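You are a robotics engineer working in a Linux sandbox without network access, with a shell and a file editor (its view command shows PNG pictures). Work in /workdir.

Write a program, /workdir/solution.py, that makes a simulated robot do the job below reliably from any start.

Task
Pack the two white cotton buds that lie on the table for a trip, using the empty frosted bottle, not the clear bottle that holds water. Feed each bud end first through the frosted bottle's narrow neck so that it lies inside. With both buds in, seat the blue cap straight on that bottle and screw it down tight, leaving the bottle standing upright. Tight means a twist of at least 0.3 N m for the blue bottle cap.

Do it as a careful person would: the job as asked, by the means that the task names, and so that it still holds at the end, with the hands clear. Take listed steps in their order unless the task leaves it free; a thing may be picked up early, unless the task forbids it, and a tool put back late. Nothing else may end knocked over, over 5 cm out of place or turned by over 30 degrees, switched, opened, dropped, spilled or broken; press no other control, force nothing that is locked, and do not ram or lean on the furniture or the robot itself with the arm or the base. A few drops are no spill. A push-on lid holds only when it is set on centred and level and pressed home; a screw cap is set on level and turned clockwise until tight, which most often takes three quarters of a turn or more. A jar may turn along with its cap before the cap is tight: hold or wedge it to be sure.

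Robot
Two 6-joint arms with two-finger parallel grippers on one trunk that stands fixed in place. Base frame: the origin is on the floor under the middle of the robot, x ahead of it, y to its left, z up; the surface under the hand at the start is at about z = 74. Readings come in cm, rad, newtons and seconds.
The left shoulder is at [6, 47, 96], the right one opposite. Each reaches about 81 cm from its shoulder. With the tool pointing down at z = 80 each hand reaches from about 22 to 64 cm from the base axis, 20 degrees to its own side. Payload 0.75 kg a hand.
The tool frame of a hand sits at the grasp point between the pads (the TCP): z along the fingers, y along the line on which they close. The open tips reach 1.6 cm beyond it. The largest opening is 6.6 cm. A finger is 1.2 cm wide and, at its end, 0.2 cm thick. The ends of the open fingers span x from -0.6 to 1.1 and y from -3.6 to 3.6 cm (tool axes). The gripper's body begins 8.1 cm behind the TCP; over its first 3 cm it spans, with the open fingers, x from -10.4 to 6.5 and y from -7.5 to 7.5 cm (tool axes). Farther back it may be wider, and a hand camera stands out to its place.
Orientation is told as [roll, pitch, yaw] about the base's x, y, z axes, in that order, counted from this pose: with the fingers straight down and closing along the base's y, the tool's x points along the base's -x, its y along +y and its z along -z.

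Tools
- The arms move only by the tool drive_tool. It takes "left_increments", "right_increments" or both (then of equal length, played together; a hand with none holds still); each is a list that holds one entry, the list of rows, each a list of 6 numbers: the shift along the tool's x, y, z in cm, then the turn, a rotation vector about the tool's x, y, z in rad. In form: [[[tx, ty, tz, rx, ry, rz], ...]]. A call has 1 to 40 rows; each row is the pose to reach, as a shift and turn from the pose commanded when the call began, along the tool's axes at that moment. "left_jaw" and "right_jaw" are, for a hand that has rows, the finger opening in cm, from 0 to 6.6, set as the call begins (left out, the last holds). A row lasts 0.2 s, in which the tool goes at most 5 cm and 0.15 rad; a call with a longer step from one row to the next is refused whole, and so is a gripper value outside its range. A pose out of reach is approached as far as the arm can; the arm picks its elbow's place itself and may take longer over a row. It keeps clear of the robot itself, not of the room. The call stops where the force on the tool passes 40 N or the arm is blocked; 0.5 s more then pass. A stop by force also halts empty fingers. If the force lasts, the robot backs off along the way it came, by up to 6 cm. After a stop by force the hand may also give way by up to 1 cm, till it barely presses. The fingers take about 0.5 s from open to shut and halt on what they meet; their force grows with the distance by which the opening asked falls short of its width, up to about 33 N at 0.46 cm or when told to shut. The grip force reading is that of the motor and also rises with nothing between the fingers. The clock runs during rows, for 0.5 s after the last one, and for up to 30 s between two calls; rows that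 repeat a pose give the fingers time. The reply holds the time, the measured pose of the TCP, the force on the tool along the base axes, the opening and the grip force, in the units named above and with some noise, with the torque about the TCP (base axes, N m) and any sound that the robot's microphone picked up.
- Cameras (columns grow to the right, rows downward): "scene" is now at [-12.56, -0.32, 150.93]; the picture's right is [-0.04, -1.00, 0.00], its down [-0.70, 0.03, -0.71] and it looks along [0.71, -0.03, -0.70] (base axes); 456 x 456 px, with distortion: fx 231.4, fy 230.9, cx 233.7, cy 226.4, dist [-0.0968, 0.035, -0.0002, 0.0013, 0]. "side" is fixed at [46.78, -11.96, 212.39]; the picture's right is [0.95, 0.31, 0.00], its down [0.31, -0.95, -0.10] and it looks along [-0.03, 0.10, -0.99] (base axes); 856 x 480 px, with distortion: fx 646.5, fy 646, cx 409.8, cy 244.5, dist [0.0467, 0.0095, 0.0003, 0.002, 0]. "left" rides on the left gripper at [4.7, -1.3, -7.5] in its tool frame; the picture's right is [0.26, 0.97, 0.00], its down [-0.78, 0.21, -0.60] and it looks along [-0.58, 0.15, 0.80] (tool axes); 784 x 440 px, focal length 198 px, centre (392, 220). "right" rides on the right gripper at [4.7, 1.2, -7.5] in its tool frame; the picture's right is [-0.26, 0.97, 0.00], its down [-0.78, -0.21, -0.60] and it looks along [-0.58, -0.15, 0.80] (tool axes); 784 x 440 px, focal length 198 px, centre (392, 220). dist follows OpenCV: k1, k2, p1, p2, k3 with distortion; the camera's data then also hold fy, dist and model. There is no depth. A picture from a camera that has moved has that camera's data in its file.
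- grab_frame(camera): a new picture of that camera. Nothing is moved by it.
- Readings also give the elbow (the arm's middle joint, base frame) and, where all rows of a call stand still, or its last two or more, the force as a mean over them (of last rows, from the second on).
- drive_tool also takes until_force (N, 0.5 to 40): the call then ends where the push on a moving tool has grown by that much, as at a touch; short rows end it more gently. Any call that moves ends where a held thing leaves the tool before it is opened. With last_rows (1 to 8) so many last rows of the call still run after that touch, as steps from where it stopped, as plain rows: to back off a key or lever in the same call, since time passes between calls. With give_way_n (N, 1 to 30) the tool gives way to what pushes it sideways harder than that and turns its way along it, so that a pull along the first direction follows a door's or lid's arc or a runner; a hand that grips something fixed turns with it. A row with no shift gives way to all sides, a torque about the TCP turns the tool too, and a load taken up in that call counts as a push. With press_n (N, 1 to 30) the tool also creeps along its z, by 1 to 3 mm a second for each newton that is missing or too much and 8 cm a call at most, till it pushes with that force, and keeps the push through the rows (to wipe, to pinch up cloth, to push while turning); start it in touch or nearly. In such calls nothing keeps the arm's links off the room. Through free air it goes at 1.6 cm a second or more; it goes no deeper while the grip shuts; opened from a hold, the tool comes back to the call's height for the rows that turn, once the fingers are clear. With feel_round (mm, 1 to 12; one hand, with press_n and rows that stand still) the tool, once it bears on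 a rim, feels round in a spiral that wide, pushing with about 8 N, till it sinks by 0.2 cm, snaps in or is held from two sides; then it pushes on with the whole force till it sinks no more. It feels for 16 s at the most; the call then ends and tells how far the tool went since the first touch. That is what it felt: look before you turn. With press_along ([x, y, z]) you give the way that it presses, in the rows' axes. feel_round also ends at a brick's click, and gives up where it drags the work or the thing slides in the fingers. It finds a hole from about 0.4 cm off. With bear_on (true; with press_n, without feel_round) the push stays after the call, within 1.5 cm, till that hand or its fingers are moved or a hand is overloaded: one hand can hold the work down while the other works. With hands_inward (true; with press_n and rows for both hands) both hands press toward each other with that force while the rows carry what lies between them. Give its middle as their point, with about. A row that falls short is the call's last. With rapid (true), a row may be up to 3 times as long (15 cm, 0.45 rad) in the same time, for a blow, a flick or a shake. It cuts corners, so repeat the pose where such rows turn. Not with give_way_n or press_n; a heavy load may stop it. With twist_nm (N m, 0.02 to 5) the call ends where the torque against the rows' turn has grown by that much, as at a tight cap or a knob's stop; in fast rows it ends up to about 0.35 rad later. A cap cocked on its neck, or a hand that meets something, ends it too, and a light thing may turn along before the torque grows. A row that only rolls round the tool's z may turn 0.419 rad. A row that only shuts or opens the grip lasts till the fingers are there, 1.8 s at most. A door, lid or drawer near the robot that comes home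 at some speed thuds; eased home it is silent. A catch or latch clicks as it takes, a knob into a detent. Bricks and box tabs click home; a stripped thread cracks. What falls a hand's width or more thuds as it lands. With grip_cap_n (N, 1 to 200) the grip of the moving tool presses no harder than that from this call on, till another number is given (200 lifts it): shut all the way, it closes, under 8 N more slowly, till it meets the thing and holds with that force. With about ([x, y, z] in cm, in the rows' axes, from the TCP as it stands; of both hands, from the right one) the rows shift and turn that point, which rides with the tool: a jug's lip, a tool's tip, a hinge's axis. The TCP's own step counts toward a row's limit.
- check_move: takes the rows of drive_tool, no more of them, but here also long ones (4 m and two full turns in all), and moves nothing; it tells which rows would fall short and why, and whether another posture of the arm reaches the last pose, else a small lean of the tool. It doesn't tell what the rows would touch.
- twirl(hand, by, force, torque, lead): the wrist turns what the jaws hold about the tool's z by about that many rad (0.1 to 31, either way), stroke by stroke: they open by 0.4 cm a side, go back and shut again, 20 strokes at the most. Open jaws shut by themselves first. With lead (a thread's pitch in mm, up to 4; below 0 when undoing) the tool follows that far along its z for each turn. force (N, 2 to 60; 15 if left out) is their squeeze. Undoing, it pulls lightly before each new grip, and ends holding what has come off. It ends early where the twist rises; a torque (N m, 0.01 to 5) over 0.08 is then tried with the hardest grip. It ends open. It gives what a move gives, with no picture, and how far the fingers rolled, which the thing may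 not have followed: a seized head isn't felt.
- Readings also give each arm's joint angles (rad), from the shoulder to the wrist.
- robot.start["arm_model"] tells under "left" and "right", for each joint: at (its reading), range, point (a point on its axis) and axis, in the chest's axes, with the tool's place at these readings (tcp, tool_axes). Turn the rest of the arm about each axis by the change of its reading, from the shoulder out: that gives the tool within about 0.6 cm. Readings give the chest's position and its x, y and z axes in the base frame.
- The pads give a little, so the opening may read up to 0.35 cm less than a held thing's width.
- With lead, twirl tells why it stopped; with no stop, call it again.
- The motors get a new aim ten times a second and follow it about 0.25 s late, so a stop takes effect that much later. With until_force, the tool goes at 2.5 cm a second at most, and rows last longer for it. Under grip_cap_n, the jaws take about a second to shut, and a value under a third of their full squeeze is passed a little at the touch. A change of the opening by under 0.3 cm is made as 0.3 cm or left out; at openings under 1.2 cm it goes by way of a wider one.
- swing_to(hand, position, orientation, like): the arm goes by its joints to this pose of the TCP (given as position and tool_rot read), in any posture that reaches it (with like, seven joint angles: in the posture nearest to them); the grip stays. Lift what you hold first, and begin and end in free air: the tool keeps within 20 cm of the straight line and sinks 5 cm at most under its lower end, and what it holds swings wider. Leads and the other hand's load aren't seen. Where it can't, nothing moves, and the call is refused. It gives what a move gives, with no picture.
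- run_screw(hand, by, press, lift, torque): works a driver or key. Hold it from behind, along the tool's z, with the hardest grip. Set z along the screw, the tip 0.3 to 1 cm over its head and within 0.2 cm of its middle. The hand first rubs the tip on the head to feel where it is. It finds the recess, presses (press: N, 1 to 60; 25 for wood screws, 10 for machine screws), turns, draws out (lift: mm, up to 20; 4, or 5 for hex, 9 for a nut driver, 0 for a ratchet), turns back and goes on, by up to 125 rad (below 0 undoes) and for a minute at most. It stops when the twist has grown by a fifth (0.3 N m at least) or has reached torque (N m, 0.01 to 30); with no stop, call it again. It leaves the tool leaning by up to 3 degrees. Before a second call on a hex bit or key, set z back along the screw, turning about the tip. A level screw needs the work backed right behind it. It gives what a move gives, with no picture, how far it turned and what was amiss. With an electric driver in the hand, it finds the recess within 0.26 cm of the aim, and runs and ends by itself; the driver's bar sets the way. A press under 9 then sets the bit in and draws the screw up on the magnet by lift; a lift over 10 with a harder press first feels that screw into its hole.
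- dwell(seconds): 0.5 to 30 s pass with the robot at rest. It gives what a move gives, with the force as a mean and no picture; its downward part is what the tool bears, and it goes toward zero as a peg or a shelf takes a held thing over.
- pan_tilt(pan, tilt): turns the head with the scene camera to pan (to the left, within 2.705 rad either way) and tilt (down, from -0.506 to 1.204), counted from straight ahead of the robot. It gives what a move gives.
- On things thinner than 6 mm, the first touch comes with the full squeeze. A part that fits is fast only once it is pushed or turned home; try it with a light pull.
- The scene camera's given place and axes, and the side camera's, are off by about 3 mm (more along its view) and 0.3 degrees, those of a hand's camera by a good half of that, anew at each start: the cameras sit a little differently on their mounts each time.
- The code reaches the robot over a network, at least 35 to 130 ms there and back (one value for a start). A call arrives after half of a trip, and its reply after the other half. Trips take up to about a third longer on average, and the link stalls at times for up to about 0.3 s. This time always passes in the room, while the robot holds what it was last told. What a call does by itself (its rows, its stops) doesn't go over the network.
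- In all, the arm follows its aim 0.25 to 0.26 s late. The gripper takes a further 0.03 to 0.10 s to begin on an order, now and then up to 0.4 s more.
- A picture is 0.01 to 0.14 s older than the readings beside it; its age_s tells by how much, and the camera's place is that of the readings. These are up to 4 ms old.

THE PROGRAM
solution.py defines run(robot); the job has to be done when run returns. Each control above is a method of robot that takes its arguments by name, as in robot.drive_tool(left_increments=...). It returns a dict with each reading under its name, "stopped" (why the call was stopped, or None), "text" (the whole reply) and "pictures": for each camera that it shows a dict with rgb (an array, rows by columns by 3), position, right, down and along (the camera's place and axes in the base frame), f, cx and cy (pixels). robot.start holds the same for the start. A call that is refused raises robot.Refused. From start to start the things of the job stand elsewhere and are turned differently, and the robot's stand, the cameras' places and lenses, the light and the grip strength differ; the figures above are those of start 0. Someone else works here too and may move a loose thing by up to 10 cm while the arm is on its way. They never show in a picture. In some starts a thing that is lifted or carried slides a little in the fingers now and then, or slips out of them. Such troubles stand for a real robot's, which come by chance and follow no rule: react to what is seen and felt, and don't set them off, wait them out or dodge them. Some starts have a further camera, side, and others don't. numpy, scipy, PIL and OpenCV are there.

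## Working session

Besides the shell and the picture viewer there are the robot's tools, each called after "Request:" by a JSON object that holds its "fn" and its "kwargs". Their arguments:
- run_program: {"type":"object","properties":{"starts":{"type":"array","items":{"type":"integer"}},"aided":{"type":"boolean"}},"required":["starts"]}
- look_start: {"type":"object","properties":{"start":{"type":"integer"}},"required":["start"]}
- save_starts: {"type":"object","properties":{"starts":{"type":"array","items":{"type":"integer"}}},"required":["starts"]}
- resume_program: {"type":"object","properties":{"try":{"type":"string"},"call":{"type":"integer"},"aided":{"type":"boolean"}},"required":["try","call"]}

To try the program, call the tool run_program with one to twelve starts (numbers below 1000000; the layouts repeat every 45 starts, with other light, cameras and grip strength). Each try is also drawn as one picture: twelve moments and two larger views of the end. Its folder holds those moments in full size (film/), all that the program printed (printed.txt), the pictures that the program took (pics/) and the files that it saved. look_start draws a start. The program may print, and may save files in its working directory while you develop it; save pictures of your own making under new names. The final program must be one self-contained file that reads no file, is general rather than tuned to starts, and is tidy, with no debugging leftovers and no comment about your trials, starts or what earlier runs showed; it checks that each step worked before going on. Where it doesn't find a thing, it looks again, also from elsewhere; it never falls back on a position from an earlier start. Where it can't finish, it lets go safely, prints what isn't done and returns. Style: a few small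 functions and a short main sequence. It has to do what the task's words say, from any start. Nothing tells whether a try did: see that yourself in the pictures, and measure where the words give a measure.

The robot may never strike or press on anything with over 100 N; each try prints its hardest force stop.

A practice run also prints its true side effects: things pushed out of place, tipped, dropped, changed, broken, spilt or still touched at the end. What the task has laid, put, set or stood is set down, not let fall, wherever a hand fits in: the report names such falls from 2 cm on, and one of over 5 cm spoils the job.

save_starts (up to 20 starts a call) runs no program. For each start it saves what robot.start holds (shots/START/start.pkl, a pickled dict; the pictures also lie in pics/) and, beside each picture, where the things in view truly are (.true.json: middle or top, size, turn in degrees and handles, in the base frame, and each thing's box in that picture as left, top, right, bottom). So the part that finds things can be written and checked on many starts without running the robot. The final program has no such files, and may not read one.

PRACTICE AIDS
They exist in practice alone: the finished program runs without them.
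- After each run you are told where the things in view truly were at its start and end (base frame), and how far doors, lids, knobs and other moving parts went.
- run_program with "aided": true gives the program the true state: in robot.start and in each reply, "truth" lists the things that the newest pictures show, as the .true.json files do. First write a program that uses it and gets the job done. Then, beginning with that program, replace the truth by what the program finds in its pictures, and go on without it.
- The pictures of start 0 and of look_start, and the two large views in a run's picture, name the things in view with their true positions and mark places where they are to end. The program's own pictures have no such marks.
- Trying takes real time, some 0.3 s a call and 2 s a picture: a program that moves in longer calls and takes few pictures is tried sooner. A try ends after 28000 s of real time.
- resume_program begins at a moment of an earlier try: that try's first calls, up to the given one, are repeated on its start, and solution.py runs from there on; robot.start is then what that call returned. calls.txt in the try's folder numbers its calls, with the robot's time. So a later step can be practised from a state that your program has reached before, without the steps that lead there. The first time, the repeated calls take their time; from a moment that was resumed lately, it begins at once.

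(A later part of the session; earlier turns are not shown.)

View /tmp/side0.png

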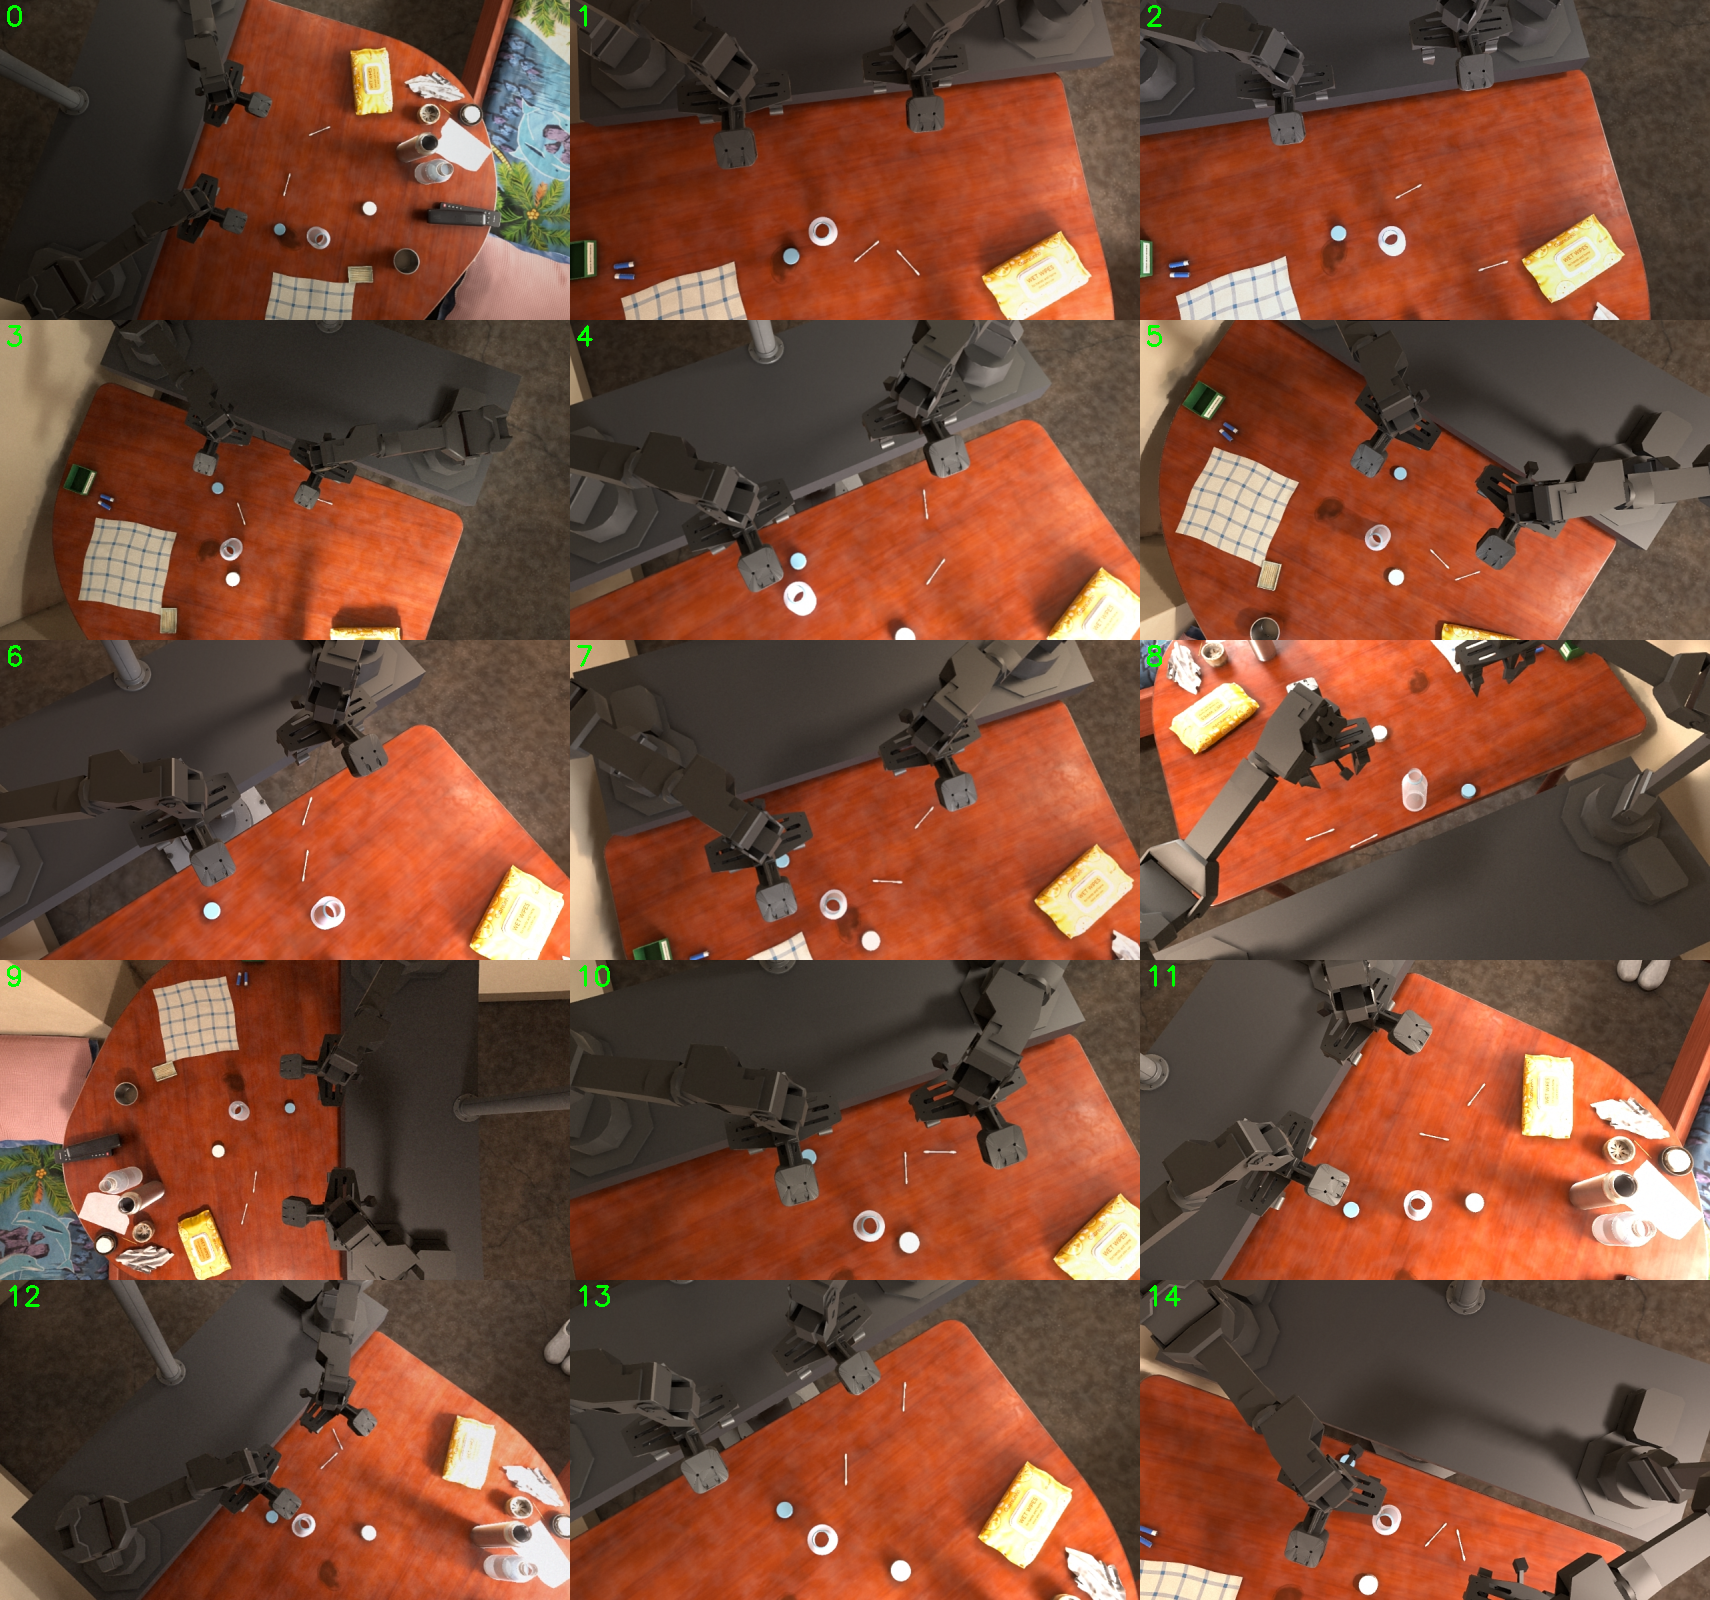

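```bash
cd /workdir; python3 - <<'E'
import pickle,cv2,numpy as np
rows=[]
for s in (16,18,19,25,26,34,38):
    d=pickle.load(open(f'/workdir/shots/{s}/start.pkl','rb'))
    im=cv2.resize(d['pictures']['side']['rgb'][...,::-1],(570,320),interpolation=cv2.INTER_AREA).copy()
    cv2.putText(im,str(s),(5,25),0,0.9,(0,255,0),2)
    im2=cv2.resize(d['pictures']['scene']['rgb'][100:330,100:356,::-1],(356,320))
    rows.append(np.hstack([im,im2]))
rows.append(rows[0]*0)
cv2.imwrite(f'/tmp/a.png',np.vstack([np.hstack(rows[i*2:i*2+2]) for i in range(4)]))
E
```

```text
(no output)
```

View /tmp/a.png

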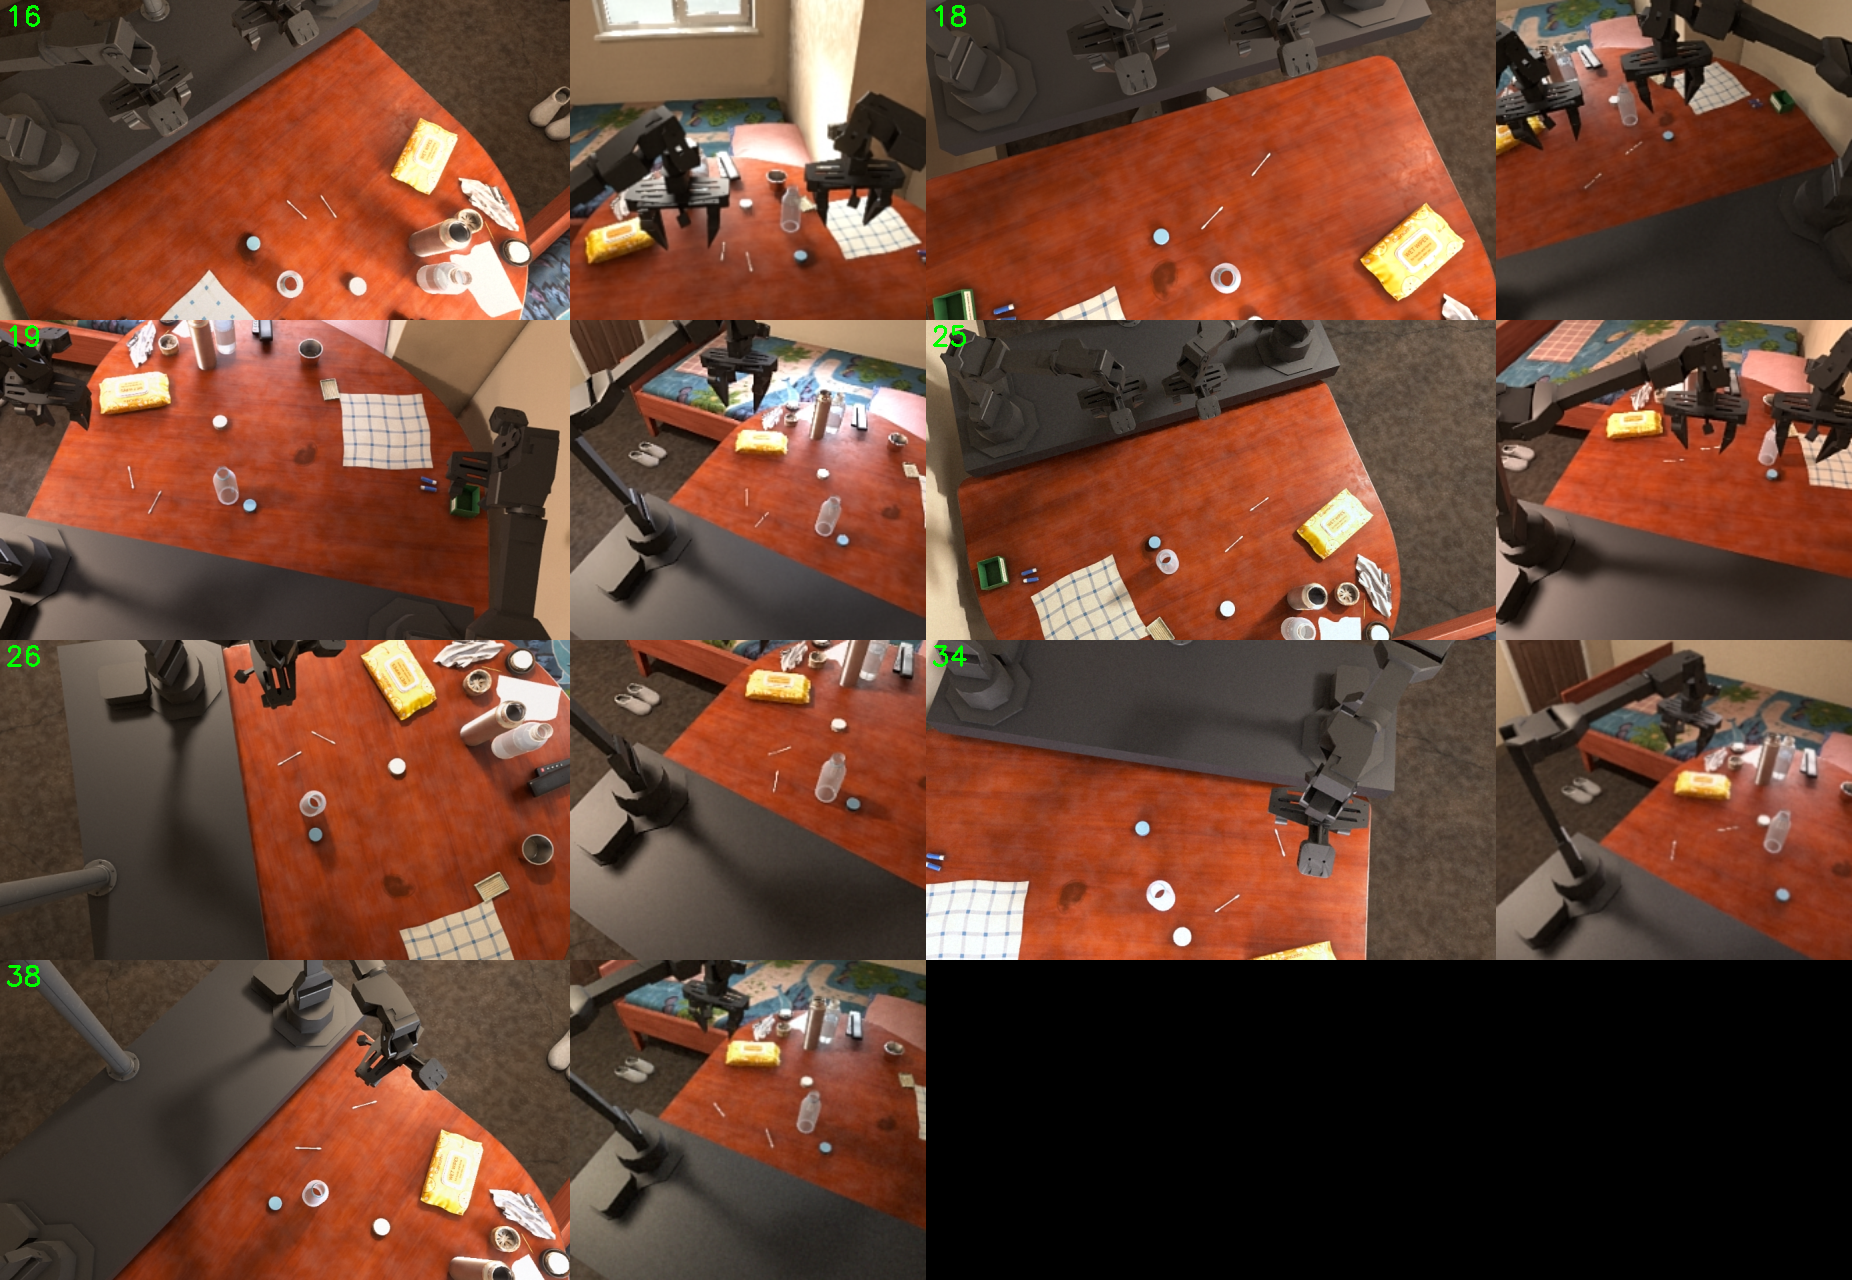

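Request:
{"fn": "look_start", "kwargs": {"start": 19}}

```text
clock: 0.0
left_position: [29.6, 29.65, 118.58]
left_tool_rot: [0.007, 0.007, 0.0]
left_wrist_force: [-0.3, -0.1, 0.4]
left_wrist_torque: [0.03, -0.01, 0.01]
left_gripper_width: 6.59
left_finger_force: 0.1
left_joint angles: [0.635, -0.129, 0.0, 1.288, -0.002, 1.995, 0.634]
left_elbow: [7.62, 45.81, 126.5]
right_position: [30.07, -46.99, 115.86]
right_tool_rot: [0.001, 0.003, 0.004]
right_wrist_force: [0.1, -1.2, -0.1]
right_wrist_torque: [0.0, 0.04, 0.0]
right_gripper_width: 6.59
right_finger_force: 0.2
right_joint angles: [0.0, -0.337, 0.0, 1.583, 0.002, 1.899, -0.003]
right_elbow: [1.69, -46.99, 126.3]
chest position: [0.0, -0.0, 96.0]
chest axes: [[1.0, 0.0, 0.0], [0.0, 1.0, 0.0], [0.0, 0.0, 1.0]]
head pan, tilt: [0.473, 0.899]
pictures: runs/004_start19/pics/000_scene.png, runs/004_start19/pics/000_right.png, runs/004_start19/pics/000_left.png, runs/004_start19/pics/000_side.png
```

View /workdir/runs/004_start19/pics/000_side.png

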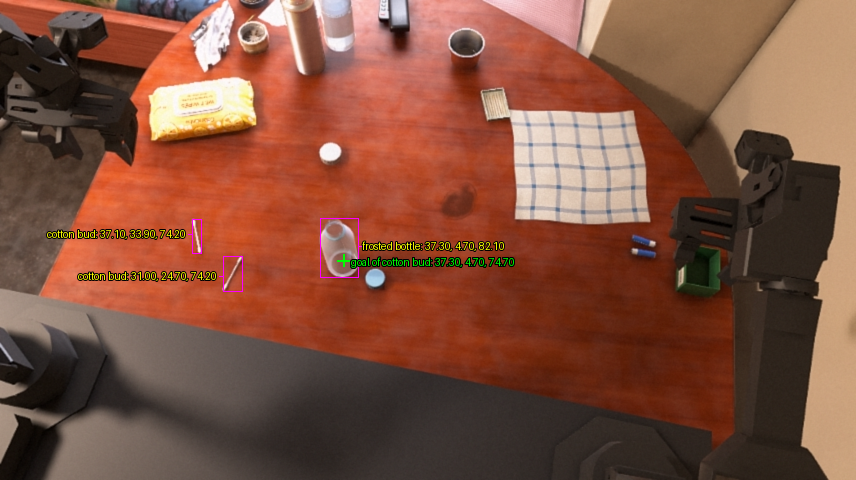

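```bash
cd /workdir; cat shots/19/pics/000_side.true.json; echo; cat shots/16/pics/000_side.true.json; echo; ls runs; python3 - <<'E'
import pickle,cv2,numpy as np,json
rows=[]
for s in range(45):
    d=pickle.load(open(f'/workdir/shots/{s}/start.pkl','rb'))
    for cam in ('right','left','side','scene'):
        t=json.load(open(f'shots/{s}/pics/000_{cam}.true.json'))
        for x in t['things']:
            if x['name']=='frosted bottle' and 'box' in x and cam!='scene':
                l,tp,r,b=x['box']
                if max(r-l,b-tp)>85:
                    cx,cy=(l+r)//2,(tp+b)//2
                    im=cv2.copyMakeBorder(d['pictures'][cam]['rgb'][...,::-1],100,100,100,100,0)
                    c=im[cy+100-70:cy+170,cx+30:cx+170]
                    c=cv2.resize(c,(420,420),interpolation=cv2.INTER_CUBIC)
                    cv2.putText(c,f'{s}{cam}',(5,25),0,0.7,(0,255,0),2)
                    rows.append(c)
print(len(rows))
rows=rows[:12]
while len(rows)<12: rows.append(rows[0]*0)
cv2.imwrite(f'/tmp/a.png',np.vstack([np.hstack(rows[i*4:i*4+4]) for i in range(3)]))
E
```

```text
{"time_s": 0.0, "things": [{"name": "cotton bud", "centre": [31.0, 24.7, 74.2], "size": [7.4, 0.5, 0.5], "yaw": -10.0, "tilt": 0, "foot_top_z": [74.0, 74.4], "box": [223, 256, 242, 291]}, {"name": "frosted bottle", "centre": [37.3, 4.7, 82.1], "size": [6.0, 6.0, 16.3], "yaw": -16.0, "tilt": 0, "foot_top_z": [74.0, 90.3], "box": [320, 218, 358, 277]}, {"name": "cotton bud", "centre": [37.1, 33.9, 74.2], "size": [7.4, 0.5, 0.5], "yaw": -151.0, "tilt": 0, "foot_top_z": [74.0, 74.4], "box": [192, 219, 201, 253]}]}
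{"time_s": 0.0, "things": [{"name": "cotton bud", "centre": [54.4, -2.8, 74.2], "size": [7.4, 0.5, 0.5], "yaw": -171.0, "tilt": 0, "foot_top_z": [74.0, 74.4], "box": [431, 300, 461, 329]}, {"name": "frosted bottle", "centre": [68.6, -17.0, 82.1], "size": [6.0, 6.0, 16.3], "yaw": 150.0, "tilt": 0, "foot_top_z": [74.0, 90.3], "box": [416, 406, 456, 447]}, {"name": "cotton bud", "centre": [59.1, 4.9, 74.2], "size": [7.4, 0.5, 0.5], "yaw": -5.0, "tilt": 0, "foot_top_z": [74.0, 74.4], "box": [481, 293, 505, 326]}]}
004_start19
9
```

View /tmp/a.png

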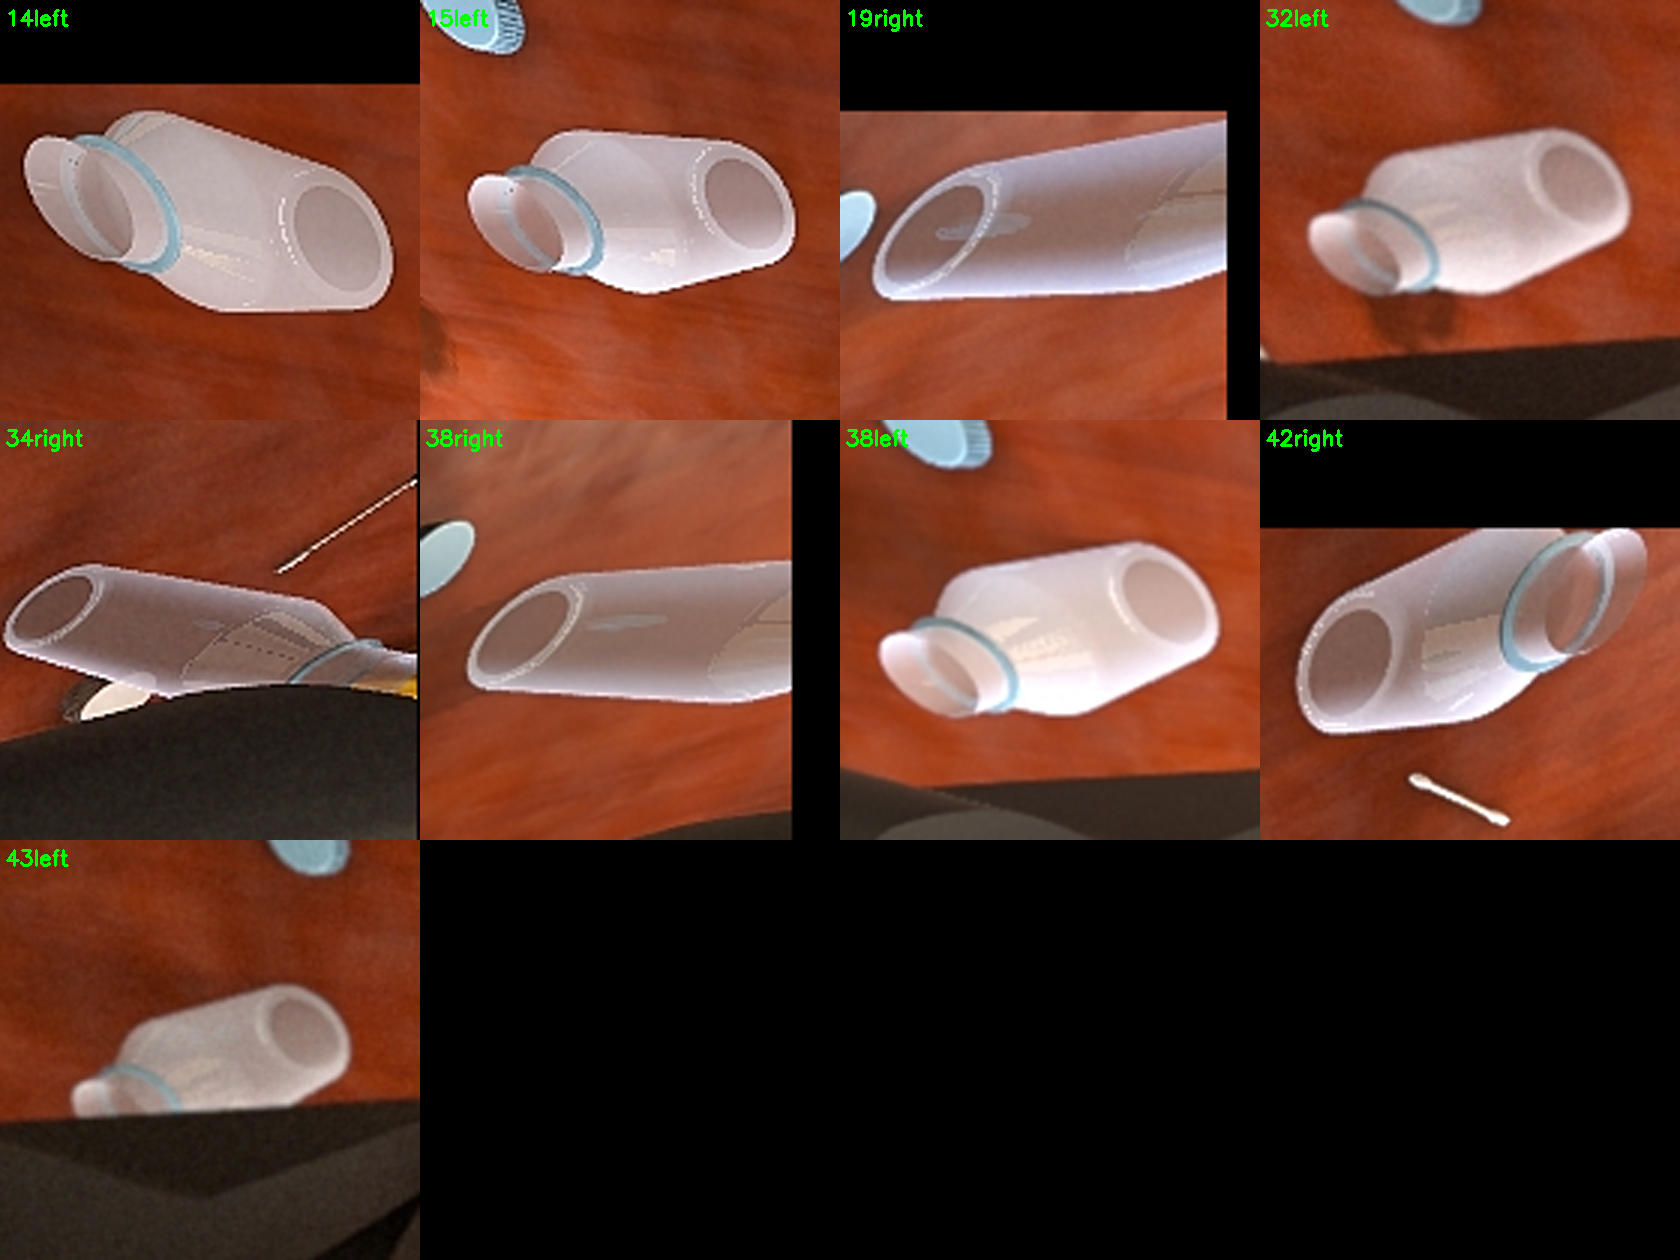

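```bash
mkdir -p /workdir/dev && cd /workdir && cat > dev/base0.py <<'E'
import pickle, time
import cv2
import numpy as np
from scipy.spatial.transform import Rotation as Rot

DOWN = np.diag([-1.0, 1.0, -1.0])
def rot_of(rpy): return Rot.from_euler('xyz', rpy).as_matrix() @ DOWN
def rpy_of(R): return Rot.from_matrix(R @ DOWN).as_euler('xyz')
def frame(yaw, pitch=0.0, spin=0.0):
    return Rot.from_euler('z', yaw).as_matrix() @ Rot.from_euler('y', -pitch).as_matrix() @ DOWN @ Rot.from_euler('z', spin).as_matrix()

class Rig:
    def __init__(s, robot):
        s.r = robot; s.last = robot.start; s.log = []
    def pose(s, h):
        return np.array(s.last[h + '_position']), rot_of(s.last[h + '_tool_rot'])
    def call(s, name, **k):
        t=time.time()
        rep = getattr(s.r, name)(**k)
        if 'left_position' in rep: s.last = rep
        s.log.append((name, k, rep))
        return rep
    def rows(s, h, p, R, step=2.5, turn=0.1, hold=1):
        p0, R0 = s.pose(h)
        d = R0.T @ (np.array(p) - p0); w = Rot.from_matrix(R0.T @ R).as_rotvec()
        n = int(min(40 - hold, max(1, np.ceil(np.linalg.norm(d) / step), np.ceil(np.linalg.norm(w) / turn))))
        return [[*(d * min(i, n) / n), *(w * min(i, n) / n)] for i in range(1, n + 1 + hold)]
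    def move(s, h, p, R, jaw=None, step=2.5, turn=0.1, hold=1, **k):
        k[h + '_increments'] = [[[float(v) for v in r] for r in s.rows(h, p, R, step, turn, hold)]]
        if jaw is not None: k[h + '_jaw'] = jaw
        rep = s.call('drive_tool', **k)
        q, Q = s.pose(h)
        print(h, 't', rep['clock'], 'err', np.round(q - p, 2), np.round(np.degrees(Rot.from_matrix(Q @ R.T).as_rotvec()), 1), 'F', rep[h + '_wrist_force'], rep[h + '_wrist_torque'], 'w', rep[h+'_gripper_width'], rep[h+'_finger_force'], rep['stopped'], list(rep.get('pictures', {})))
        return rep
    def save(s, name='log.pkl'):
        pickle.dump(s.log, open(name, 'wb'))
E
cat > dev/exp1.py <<'E'
def run(robot):
    import os
    print(os.getcwd(), [a for a in dir(robot) if not a.startswith('_')])
    g = Rig(robot)
    t=time.time()
    rep = g.move('right', [30, -45, 110], frame(0))
    print(time.time()-t, rep['text'])
    rep = g.call('grab_frame', camera='left'); print(rep.keys(), rep['text'])
    rep = g.call('pan_tilt', pan=0.0, tilt=0.95); print(rep.keys(), rep['text'])
    poses = [([30,15,100],0,0,0),([30,25,100],0,0,0),([30,25,90],0,0,0),([30,15,90],0,0,0),([30,5,90],0,0,0),([35,15,90],0,0,0),([30,15,90],0,0,0),([25,15,90],0,0,0),([30,15,90],0,0,0),
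             ([30,15,90],-0.6,0,0),([30,15,90],-1.2,0,0),([30,15,90],0.5,0,0),([32,22,100],-0.7,0,0),([32,22,100],-0.7,0,1.5),([32,22,100],-0.7,0,2.8),([32,22,100],-0.7,0.6,2.8),([36,18,100],-0.7,1.2,2.8),([40,14,100],-0.7,1.5,2.8)]
    for p,y,pi,sp in poses:
        rep = g.move('left', np.array(p,float), frame(y,pi,sp))
        if 'left' not in rep.get('pictures', {}): g.call('grab_frame', camera='left')
    g.call('grab_frame', camera='side'); g.call('grab_frame', camera='scene')
    print(time.time()-t)
    g.save()
E
cat dev/base0.py dev/exp1.py > solution.py
```

```text
(no output)
```

Request:
{"fn": "run_program", "kwargs": {"starts": [6], "aided": true}}

```text
start 6: the program ran to its end; ended at 46 s after 41 calls; force stops 0; side effects: none; picture: runs/005_start6/film.png
truly, at the start (base frame, cm): cotton bud middle [39.9, 10.3, 74.2], turned -44.0 degrees; frosted bottle middle [51.4, 7.5, 82.1], turned -56.0 degrees; cotton bud middle [29.2, 18.2, 74.2], turned 129.0 degrees; blue bottle cap middle [36.9, -13.0, 74.8], turned 180.0 degrees
truly, at the end (base frame, cm): cotton bud middle [39.9, 10.3, 74.2], turned -44.0 degrees; frosted bottle middle [51.4, 7.5, 82.1], turned -56.0 degrees; cotton bud middle [29.2, 18.2, 74.2], turned 129.0 degrees; blue bottle cap middle [36.9, -13.0, 74.8], turned 180.0 degrees; white bottle cap middle [61.9, 2.0, 74.8], turned 180.0 degrees
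.044, 0.0, 1.421, 0.003, 1.689, 0.86]
left_elbow: [10.71, 41.49, 125.7]
right_position: [30.15, -45.01, 109.62]
right_tool_rot: [0.016, 0.009, -0.003]
right_wrist_force: [10.5, 2.4, 5.1]
right_wrist_torque: [-0.09, -0.3, -0.05]
right_gripper_width: 6.6
right_finger_force: 0.1
right_joint angles: [0.068, -0.374, 0.0, 1.829, 0.017, 1.695, 0.073]
right_elbow: [0.61, -47.39, 126.13]
chest position: [0.01, 0.0, 95.99]
chest axes: [[1.0, 0.0, 0.0], [0.0, 1.0, 0.0], [0.0, 0.0, 1.0]]
head pan, tilt: [0.0, 0.949]
left t 7.0 err [0.27 0.26 0.68] [-0.5 -0.7  0.1] F [1.7, -0.9, 6.4] [0.28, 0.34, 0.01] w 6.6 0.1 None []
left t 8.7 err [-0.07 -0.39 -0.91] [ 1.2  1.2 -0.2] F [11.0, -11.6, 3.5] [0.38, 0.24, 0.04] w 6.6 0.0 None []
left t 10.5 err [ 0.24 -0.18  0.92] [-1.1 -1.2 -0. ] F [1.0, -2.5, 7.4] [0.27, 0.27, 0.0] w 6.6 0.0 None []
left t 12.3 err [-0.32  0.42 -0.38] [0.2 0.2 0.2] F [-8.5, 11.6, -1.2] [-0.23, -0.27, 0.03] w 6.6 0.0 None []
left t 14.2 err [ 0.2  -0.03 -0.01] [0.3 0.3 0.1] F [-9.1, 16.8, -1.8] [-0.31, -0.28, -0.08] w 6.6 0.1 None []
left t 16.2 err [-0.4  -0.09 -1.49] [ 1.3  1.2 -0.2] F [11.9, -13.2, -2.8] [0.28, 0.3, 0.03] w 6.6 0.1 None []
left t 17.6 err [0.13 0.14 0.31] [-0.3 -0.2  0.1] F [11.0, -11.9, -1.0] [0.25, 0.32, 0.02] w 6.6 0.1 None []
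left t 19.1 err [ 0.27 -0.01  0.25] [-0.2 -0.4  0.1] F [9.5, -13.2, -1.2] [0.31, 0.28, -0.02] w 6.6 0.2 None []
left t 20.5 err [-0.43  0.04  0.85] [-1.  -0.9 -0.3] F [-8.8, 11.5, -2.0] [-0.31, -0.32, 0.0] w 6.6 0.1 None []
left t 22.6 err [ 0.15  0.03 -0.11] [0.  0.3 0.4] F [-9.7, 11.1, -0.9] [-0.16, -0.08, 0.06] w 6.6 0.1 None []
left t 25.0 err [ 0.12 -0.17 -0.02] [ 0.1  0.  -0.3] F [-1.7, 0.1, 2.6] [0.39, 0.19, -0.01] w 6.6 0.0 None []
left t 29.6 err [ 0.05 -0.01 -0.41] [ 0.2  0.1 -0.2] F [7.0, -6.4, 1.7] [0.27, 0.28, -0.02] w 6.6 0.0 None []
left t 32.9 err [-0.31 -0.14 -0.67] [0.5 0.8 0.2] F [3.8, -4.0, -6.1] [-0.34, -0.25, 0.07] w 6.6 0.0 None []
left t 37.0 err [0.22 0.17 0.06] [0.4 0.1 0.2] F [0.5, -1.9, -6.3] [-0.23, -0.28, 0.05] w 6.6 0.1 None []
left t 40.8 err [ 0.09 -0.05  0.17] [-0.4  0.   0. ] F [11.1, -9.8, 2.5] [0.37, 0.2, 0.03] w 6.6 0.0 None []
left t 43.0 err [ 0.01 -0.04  0.26] [-0.1 -0.   0. ] F [10.4, -8.1, 3.1] [0.27, 0.35, 0.04] w 6.6 0.1 None []
left t 44.9 err [-1.38  1.41  1.03] [ 6.7  7.9 -0.1] F [0.9, -3.1, 1.3] [0.08, 0.05, 0.26] w 6.6 0.0 None []
left t 45.8 err [-5.36  5.2   1.17] [17.  20.5 -0.1] F [0.8, -0.3, 1.8] [-0.11, 0.07, -0.11] w 6.6 0.0 None []
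55.71459913253784
```

```bash
cd /workdir/runs/005_start6; ls . pics | head -40; head -c 2500 printed.txt; cat calls.txt | cut -c1-150 | head -12
```

```text
.:
calls.txt
film
film.png
log.pkl
pics
printed.txt
solution.py

pics:
000_left.json
000_left.png
000_right.json
000_right.png
000_scene.json
000_scene.png
000_side.json
000_side.png
002_left.json
002_left.png
006_left.json
006_left.png
008_left.json
008_left.png
011_left.json
011_left.png
013_left.json
013_left.png
015_left.json
015_left.png
018_left.json
018_left.png
020_left.json
020_left.png
022_left.json
022_left.png
024_left.json
024_left.png
027_left.json
027_left.png
/workdir/runs/005_start6 ['Refused', 'start']
right t 4.0 err [ 0.18 -0.01 -0.37] [ 0.9  0.4 -0.2] F [11.1, 2.3, 5.1] [-0.07, -0.33, -0.03] w 6.6 0.0 None []
3.6384918689727783 clock: 4.0
left_position: [29.93, 18.98, 108.94]
left_tool_rot: [0.007, 0.009, -0.002]
left_wrist_force: [-1.0, 0.6, -0.4]
left_wrist_torque: [0.13, 0.03, 0.05]
left_gripper_width: 6.6
left_finger_force: 0.1
left_joint angles: [0.862, 0.044, 0.0, 1.421, 0.003, 1.689, 0.86]
left_elbow: [10.71, 41.49, 125.7]
right_position: [30.18, -45.01, 109.63]
right_tool_rot: [0.016, 0.007, -0.003]
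right_wrist_force: [11.1, 2.3, 5.1]
right_wrist_torque: [-0.07, -0.33, -0.03]
right_gripper_width: 6.6
right_finger_force: 0.0
right_joint angles: [0.068, -0.374, 0.0, 1.827, 0.017, 1.695, 0.073]
right_elbow: [0.61, -47.39, 126.13]
right joints allow a turn about the tool's z of: [2.967, -2.967]
chest position: [0.01, 0.0, 95.99]
chest axes: [[1.0, 0.0, 0.0], [0.0, 1.0, 0.0], [0.0, 0.0, 1.0]]
head pan, tilt: [0.031, 0.81]
dict_keys(['stopped', 'text', 'taken', 'truth', 'pictures']) taken
dict_keys(['stopped', 'text', 'clock', 'left_position', 'left_tool_rot', 'left_wrist_force', 'left_wrist_torque', 'left_gripper_width', 'left_finger_force', 'left_joint angles', 'left_elbow', 'right_position', 'right_tool_rot', 'right_wrist_force', 'right_wrist_torque', 'right_gripper_width', 'right_finger_force', 'right_joint angles', 'right_elbow', 'chest position', 'chest axes', 'head pan, tilt', 'truth', 'pictures']) clock: 5.4
left_position: [29.93, 18.98, 108.94]
left_tool_rot: [0.007, 0.009, 0.0]
left_wrist_force: [-1.8, -0.2, 0.7]
left_wrist_torque: [0.12, -0.01, 0.01]
left_gripper_width: 6.6
left_finger_force: 0.0
left_joint angles: [0.862, 0.044, 0.0, 1.421, 0.003, 1.689, 0.86]
left_elbow: [10.71, 41.49, 125.7]
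right_position: [30.15, -45.01, 109.62]
right_tool_rot: [0.016, 0.009, -0.003]
right_wrist_force: [10.5, 2.4, 5.1]
right_wrist_torque: [-0.09, -0.3, -0.05]
right_gripper_width: 6.6
right_finger_force: 0.1
right_joint angles: [0.068, -0.374, 0.0, 1.829, 0.017, 1.695, 0.073]
right_elbow: [0.61, -47.39, 126.13]
chest position: [0.01, 0.0, 95.99]
chest axes: [[1.0, 0.0, 0.0], [0.0, 1.0, 0.0], [0.0, 0.0, 1.0]]
head pan, tilt: [0.0, 0.949]
left t 7.0 err [0.27 0.26 0.68] [-0.5 -0.7  0.1] F [1.7, -0.9, 6.4] [0.28, 0.34, 0.01] w 6.6 0.1 None []
left t 8.7 err [-0.07 -0.39 -0.91] [ 1.2  1.2 -0.2] F [11.0, -11.6, 3.5] [0.38, 0.24, 0.04] w 6.6 0.0 None []
left t 10.5 err [ 0.24 -0.18  0.92] [-1.1 -1.2 -0. ] F [1.01 4.0 s drive_tool
2 4.2 s grab_frame
3 5.4 s pan_tilt
4 7.0 s drive_tool
5 7.1 s grab_frame
6 8.7 s drive_tool
7 8.8 s grab_frame
8 10.5 s drive_tool
9 10.6 s grab_frame
10 12.3 s drive_tool
11 12.4 s grab_frame
12 14.2 s drive_tool
```

View /workdir/runs/005_start6/film.png

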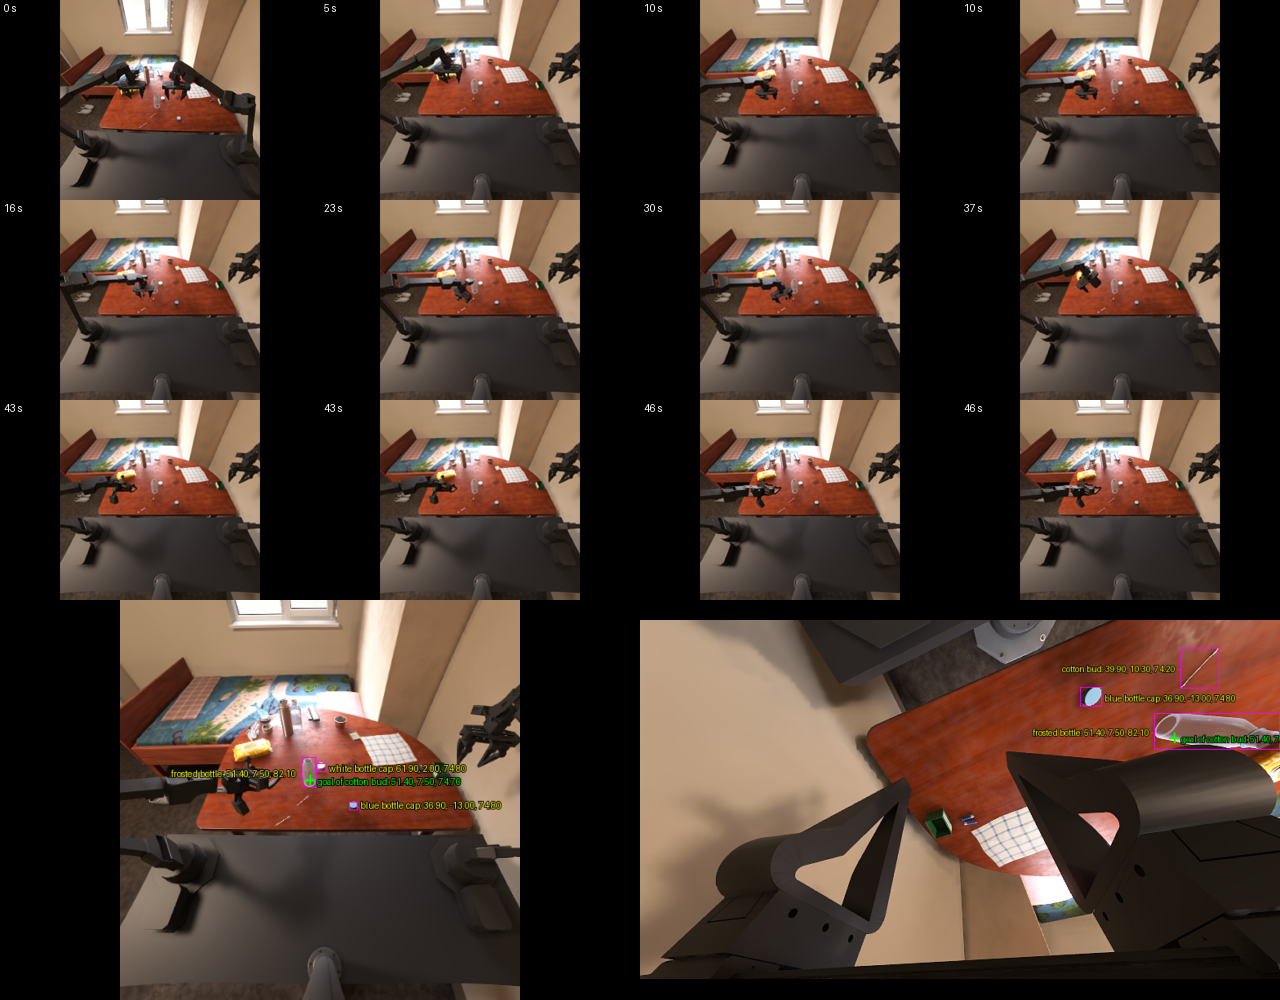

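```bash
cd /workdir/runs/005_start6; python3 - <<'E'
import pickle,cv2,numpy as np
L=pickle.load(open('log.pkl','rb'))
ims=[]
for n,k,r in L:
    if n=='drive_tool': print(r['left_position'],r['left_tool_rot'],r['left_joint angles'],[l for l in r['text'].split('\n') if not l.startswith(('left_','right_','chest','head','clock'))])
    if n=='grab_frame' and 'left' in r['pictures']: ims.append(r['pictures']['left']['rgb'][...,::-1])
sel=[ims[i] for i in (1,3,4,11,14,15,16,17)]
cv2.imwrite('/tmp/a.png',np.vstack([np.hstack(sel[i*2:i*2+2]) for i in range(4)]))
print(L[1][2]['truth'])
E
```

```text
[29.93, 18.98, 108.94] [0.007, 0.009, -0.002] [0.862, 0.044, 0.0, 1.421, 0.003, 1.689, 0.86] ["right joints allow a turn about the tool's z of: [2.967, -2.967]"]
[30.27, 15.26, 100.68] [-0.009, -0.012, 0.002] [0.92, 0.136, 0.0, 1.576, -0.003, 1.415, 0.92] ["left joints allow a turn about the tool's z of: [3.84, -2.094]"]
[29.93, 24.61, 99.09] [0.021, 0.021, -0.004] [0.752, -0.056, 0.0, 1.871, -0.002, 1.358, 0.749] ["left joints allow a turn about the tool's z of: [3.665, -2.269]"]
[30.24, 24.82, 90.92] [-0.019, -0.021, 0.0] [0.74, 0.014, 0.0, 2.082, 0.0, 1.019, 0.74] ["left joints allow a turn about the tool's z of: [3.665, -2.269]"]
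[29.68, 15.42, 89.62] [0.003, 0.004, 0.003] [0.927, 0.246, 0.0, 1.813, 0.002, 1.089, 0.929] ["left joints allow a turn about the tool's z of: [3.84, -2.094]"]
[30.2, 4.97, 89.99] [0.005, 0.005, 0.001] [1.047, 0.518, 0.0, 1.361, 0.002, 1.269, 1.047] ["left joints allow a turn about the tool's z of: [4.014, -1.92]"]
[34.6, 14.91, 88.51] [0.023, 0.021, -0.004] [0.843, 0.38, 0.0, 1.646, 0.002, 1.147, 0.838] ["left joints allow a turn about the tool's z of: [3.84, -2.094]"]
[30.13, 15.14, 90.31] [-0.005, -0.004, 0.002] [0.922, 0.243, 0.0, 1.791, 0.002, 1.103, 0.922] ["left joints allow a turn about the tool's z of: [3.84, -2.094]"]
[25.27, 14.99, 90.25] [-0.004, -0.007, 0.002] [1.03, 0.168, 0.0, 1.902, -0.003, 1.065, 1.033] ["left joints allow a turn about the tool's z of: [4.014, -1.92]"]
[29.57, 15.04, 90.85] [-0.017, -0.016, -0.005] [0.935, 0.218, 0.0, 1.808, -0.002, 1.091, 0.93] ["left joints allow a turn about the tool's z of: [3.84, -2.094]"]
[30.15, 15.03, 89.89] [-0.002, 0.004, -0.593] [0.923, 0.258, 0.0, 1.785, 0.002, 1.103, 0.328] ["left joints allow a turn about the tool's z of: [3.316, -2.618]"]
[30.12, 14.83, 89.98] [0.0, 0.002, -1.206] [0.929, 0.262, 0.0, 1.777, 0.0, 1.107, -0.279] ["left joints allow a turn about the tool's z of: [2.793, -3.316]"]
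[30.05, 14.99, 89.59] [0.003, 0.0, 0.497] [0.927, 0.262, 0.0, 1.791, 0.0, 1.094, 1.422] ["left joints allow a turn about the tool's z of: [4.363, -1.571]"]
[31.69, 21.86, 99.33] [-0.003, 0.016, -0.696] [0.771, 0.033, 0.0, 1.754, 0.003, 1.368, 0.075] ["left joints allow a turn about the tool's z of: [3.142, -2.967]"]
[32.22, 22.17, 100.06] [-0.005, 0.005, -2.197] [0.761, 0.028, 0.0, 1.737, -0.005, 1.382, -1.436] ["left joints allow a turn about the tool's z of: [1.571, -4.363]"]
[32.09, 21.95, 100.17] [0.007, 0.002, 2.784] [0.763, 0.023, 0.0, 1.738, 0.005, 1.375, -2.738] ["left joints allow a turn about the tool's z of: [0.175, -5.76]"]
[32.01, 21.96, 100.26] [0.227, 0.562, 2.85] [0.796, -0.312, 0.0, 2.211, -0.091, 0.644, -2.648] ["left joints allow a turn about the tool's z of: [0.349, -5.585]"]
[34.62, 19.41, 101.03] [0.497, 0.932, 3.035] [0.817, -0.302, 0.0, 2.393, -1.239, 0.105, -1.503] ["left hand out of reach, approached as far as the arm can: row 5 (row 5: the arm can't take that pose from this posture; short by 1.0 cm and 0.105 rad)", "left joints allow a turn about the tool's z of: [1.745, -4.538]"]
[34.64, 19.2, 101.17] [0.52, 0.942, 3.055] [0.822, -0.298, 0.0, 2.395, -1.454, 0.103, -1.283] ["left hand out of reach, approached as far as the arm can: row 1 (row 1: the arm can't take that pose from this posture; short by 1.4 cm and 0.087 rad)", "left joints allow a turn about the tool's z of: [1.92, -4.363]"]
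[{'name': 'cotton bud', 'centre': [39.9, 10.3, 74.2], 'size': [7.4, 0.5, 0.5], 'yaw': -44.0, 'tilt': 0, 'foot_top_z': [74.0, 74.4]}, {'name': 'frosted bottle', 'centre': [51.4, 7.5, 82.1], 'size': [6.0, 6.0, 16.3], 'yaw': -56.0, 'tilt': 0, 'foot_top_z': [74.0, 90.3]}, {'name': 'cotton bud', 'centre': [29.2, 18.2, 74.2], 'size': [7.4, 0.5, 0.5], 'yaw': 129.0, 'tilt': 0, 'foot_top_z': [74.0, 74.4]}]
```

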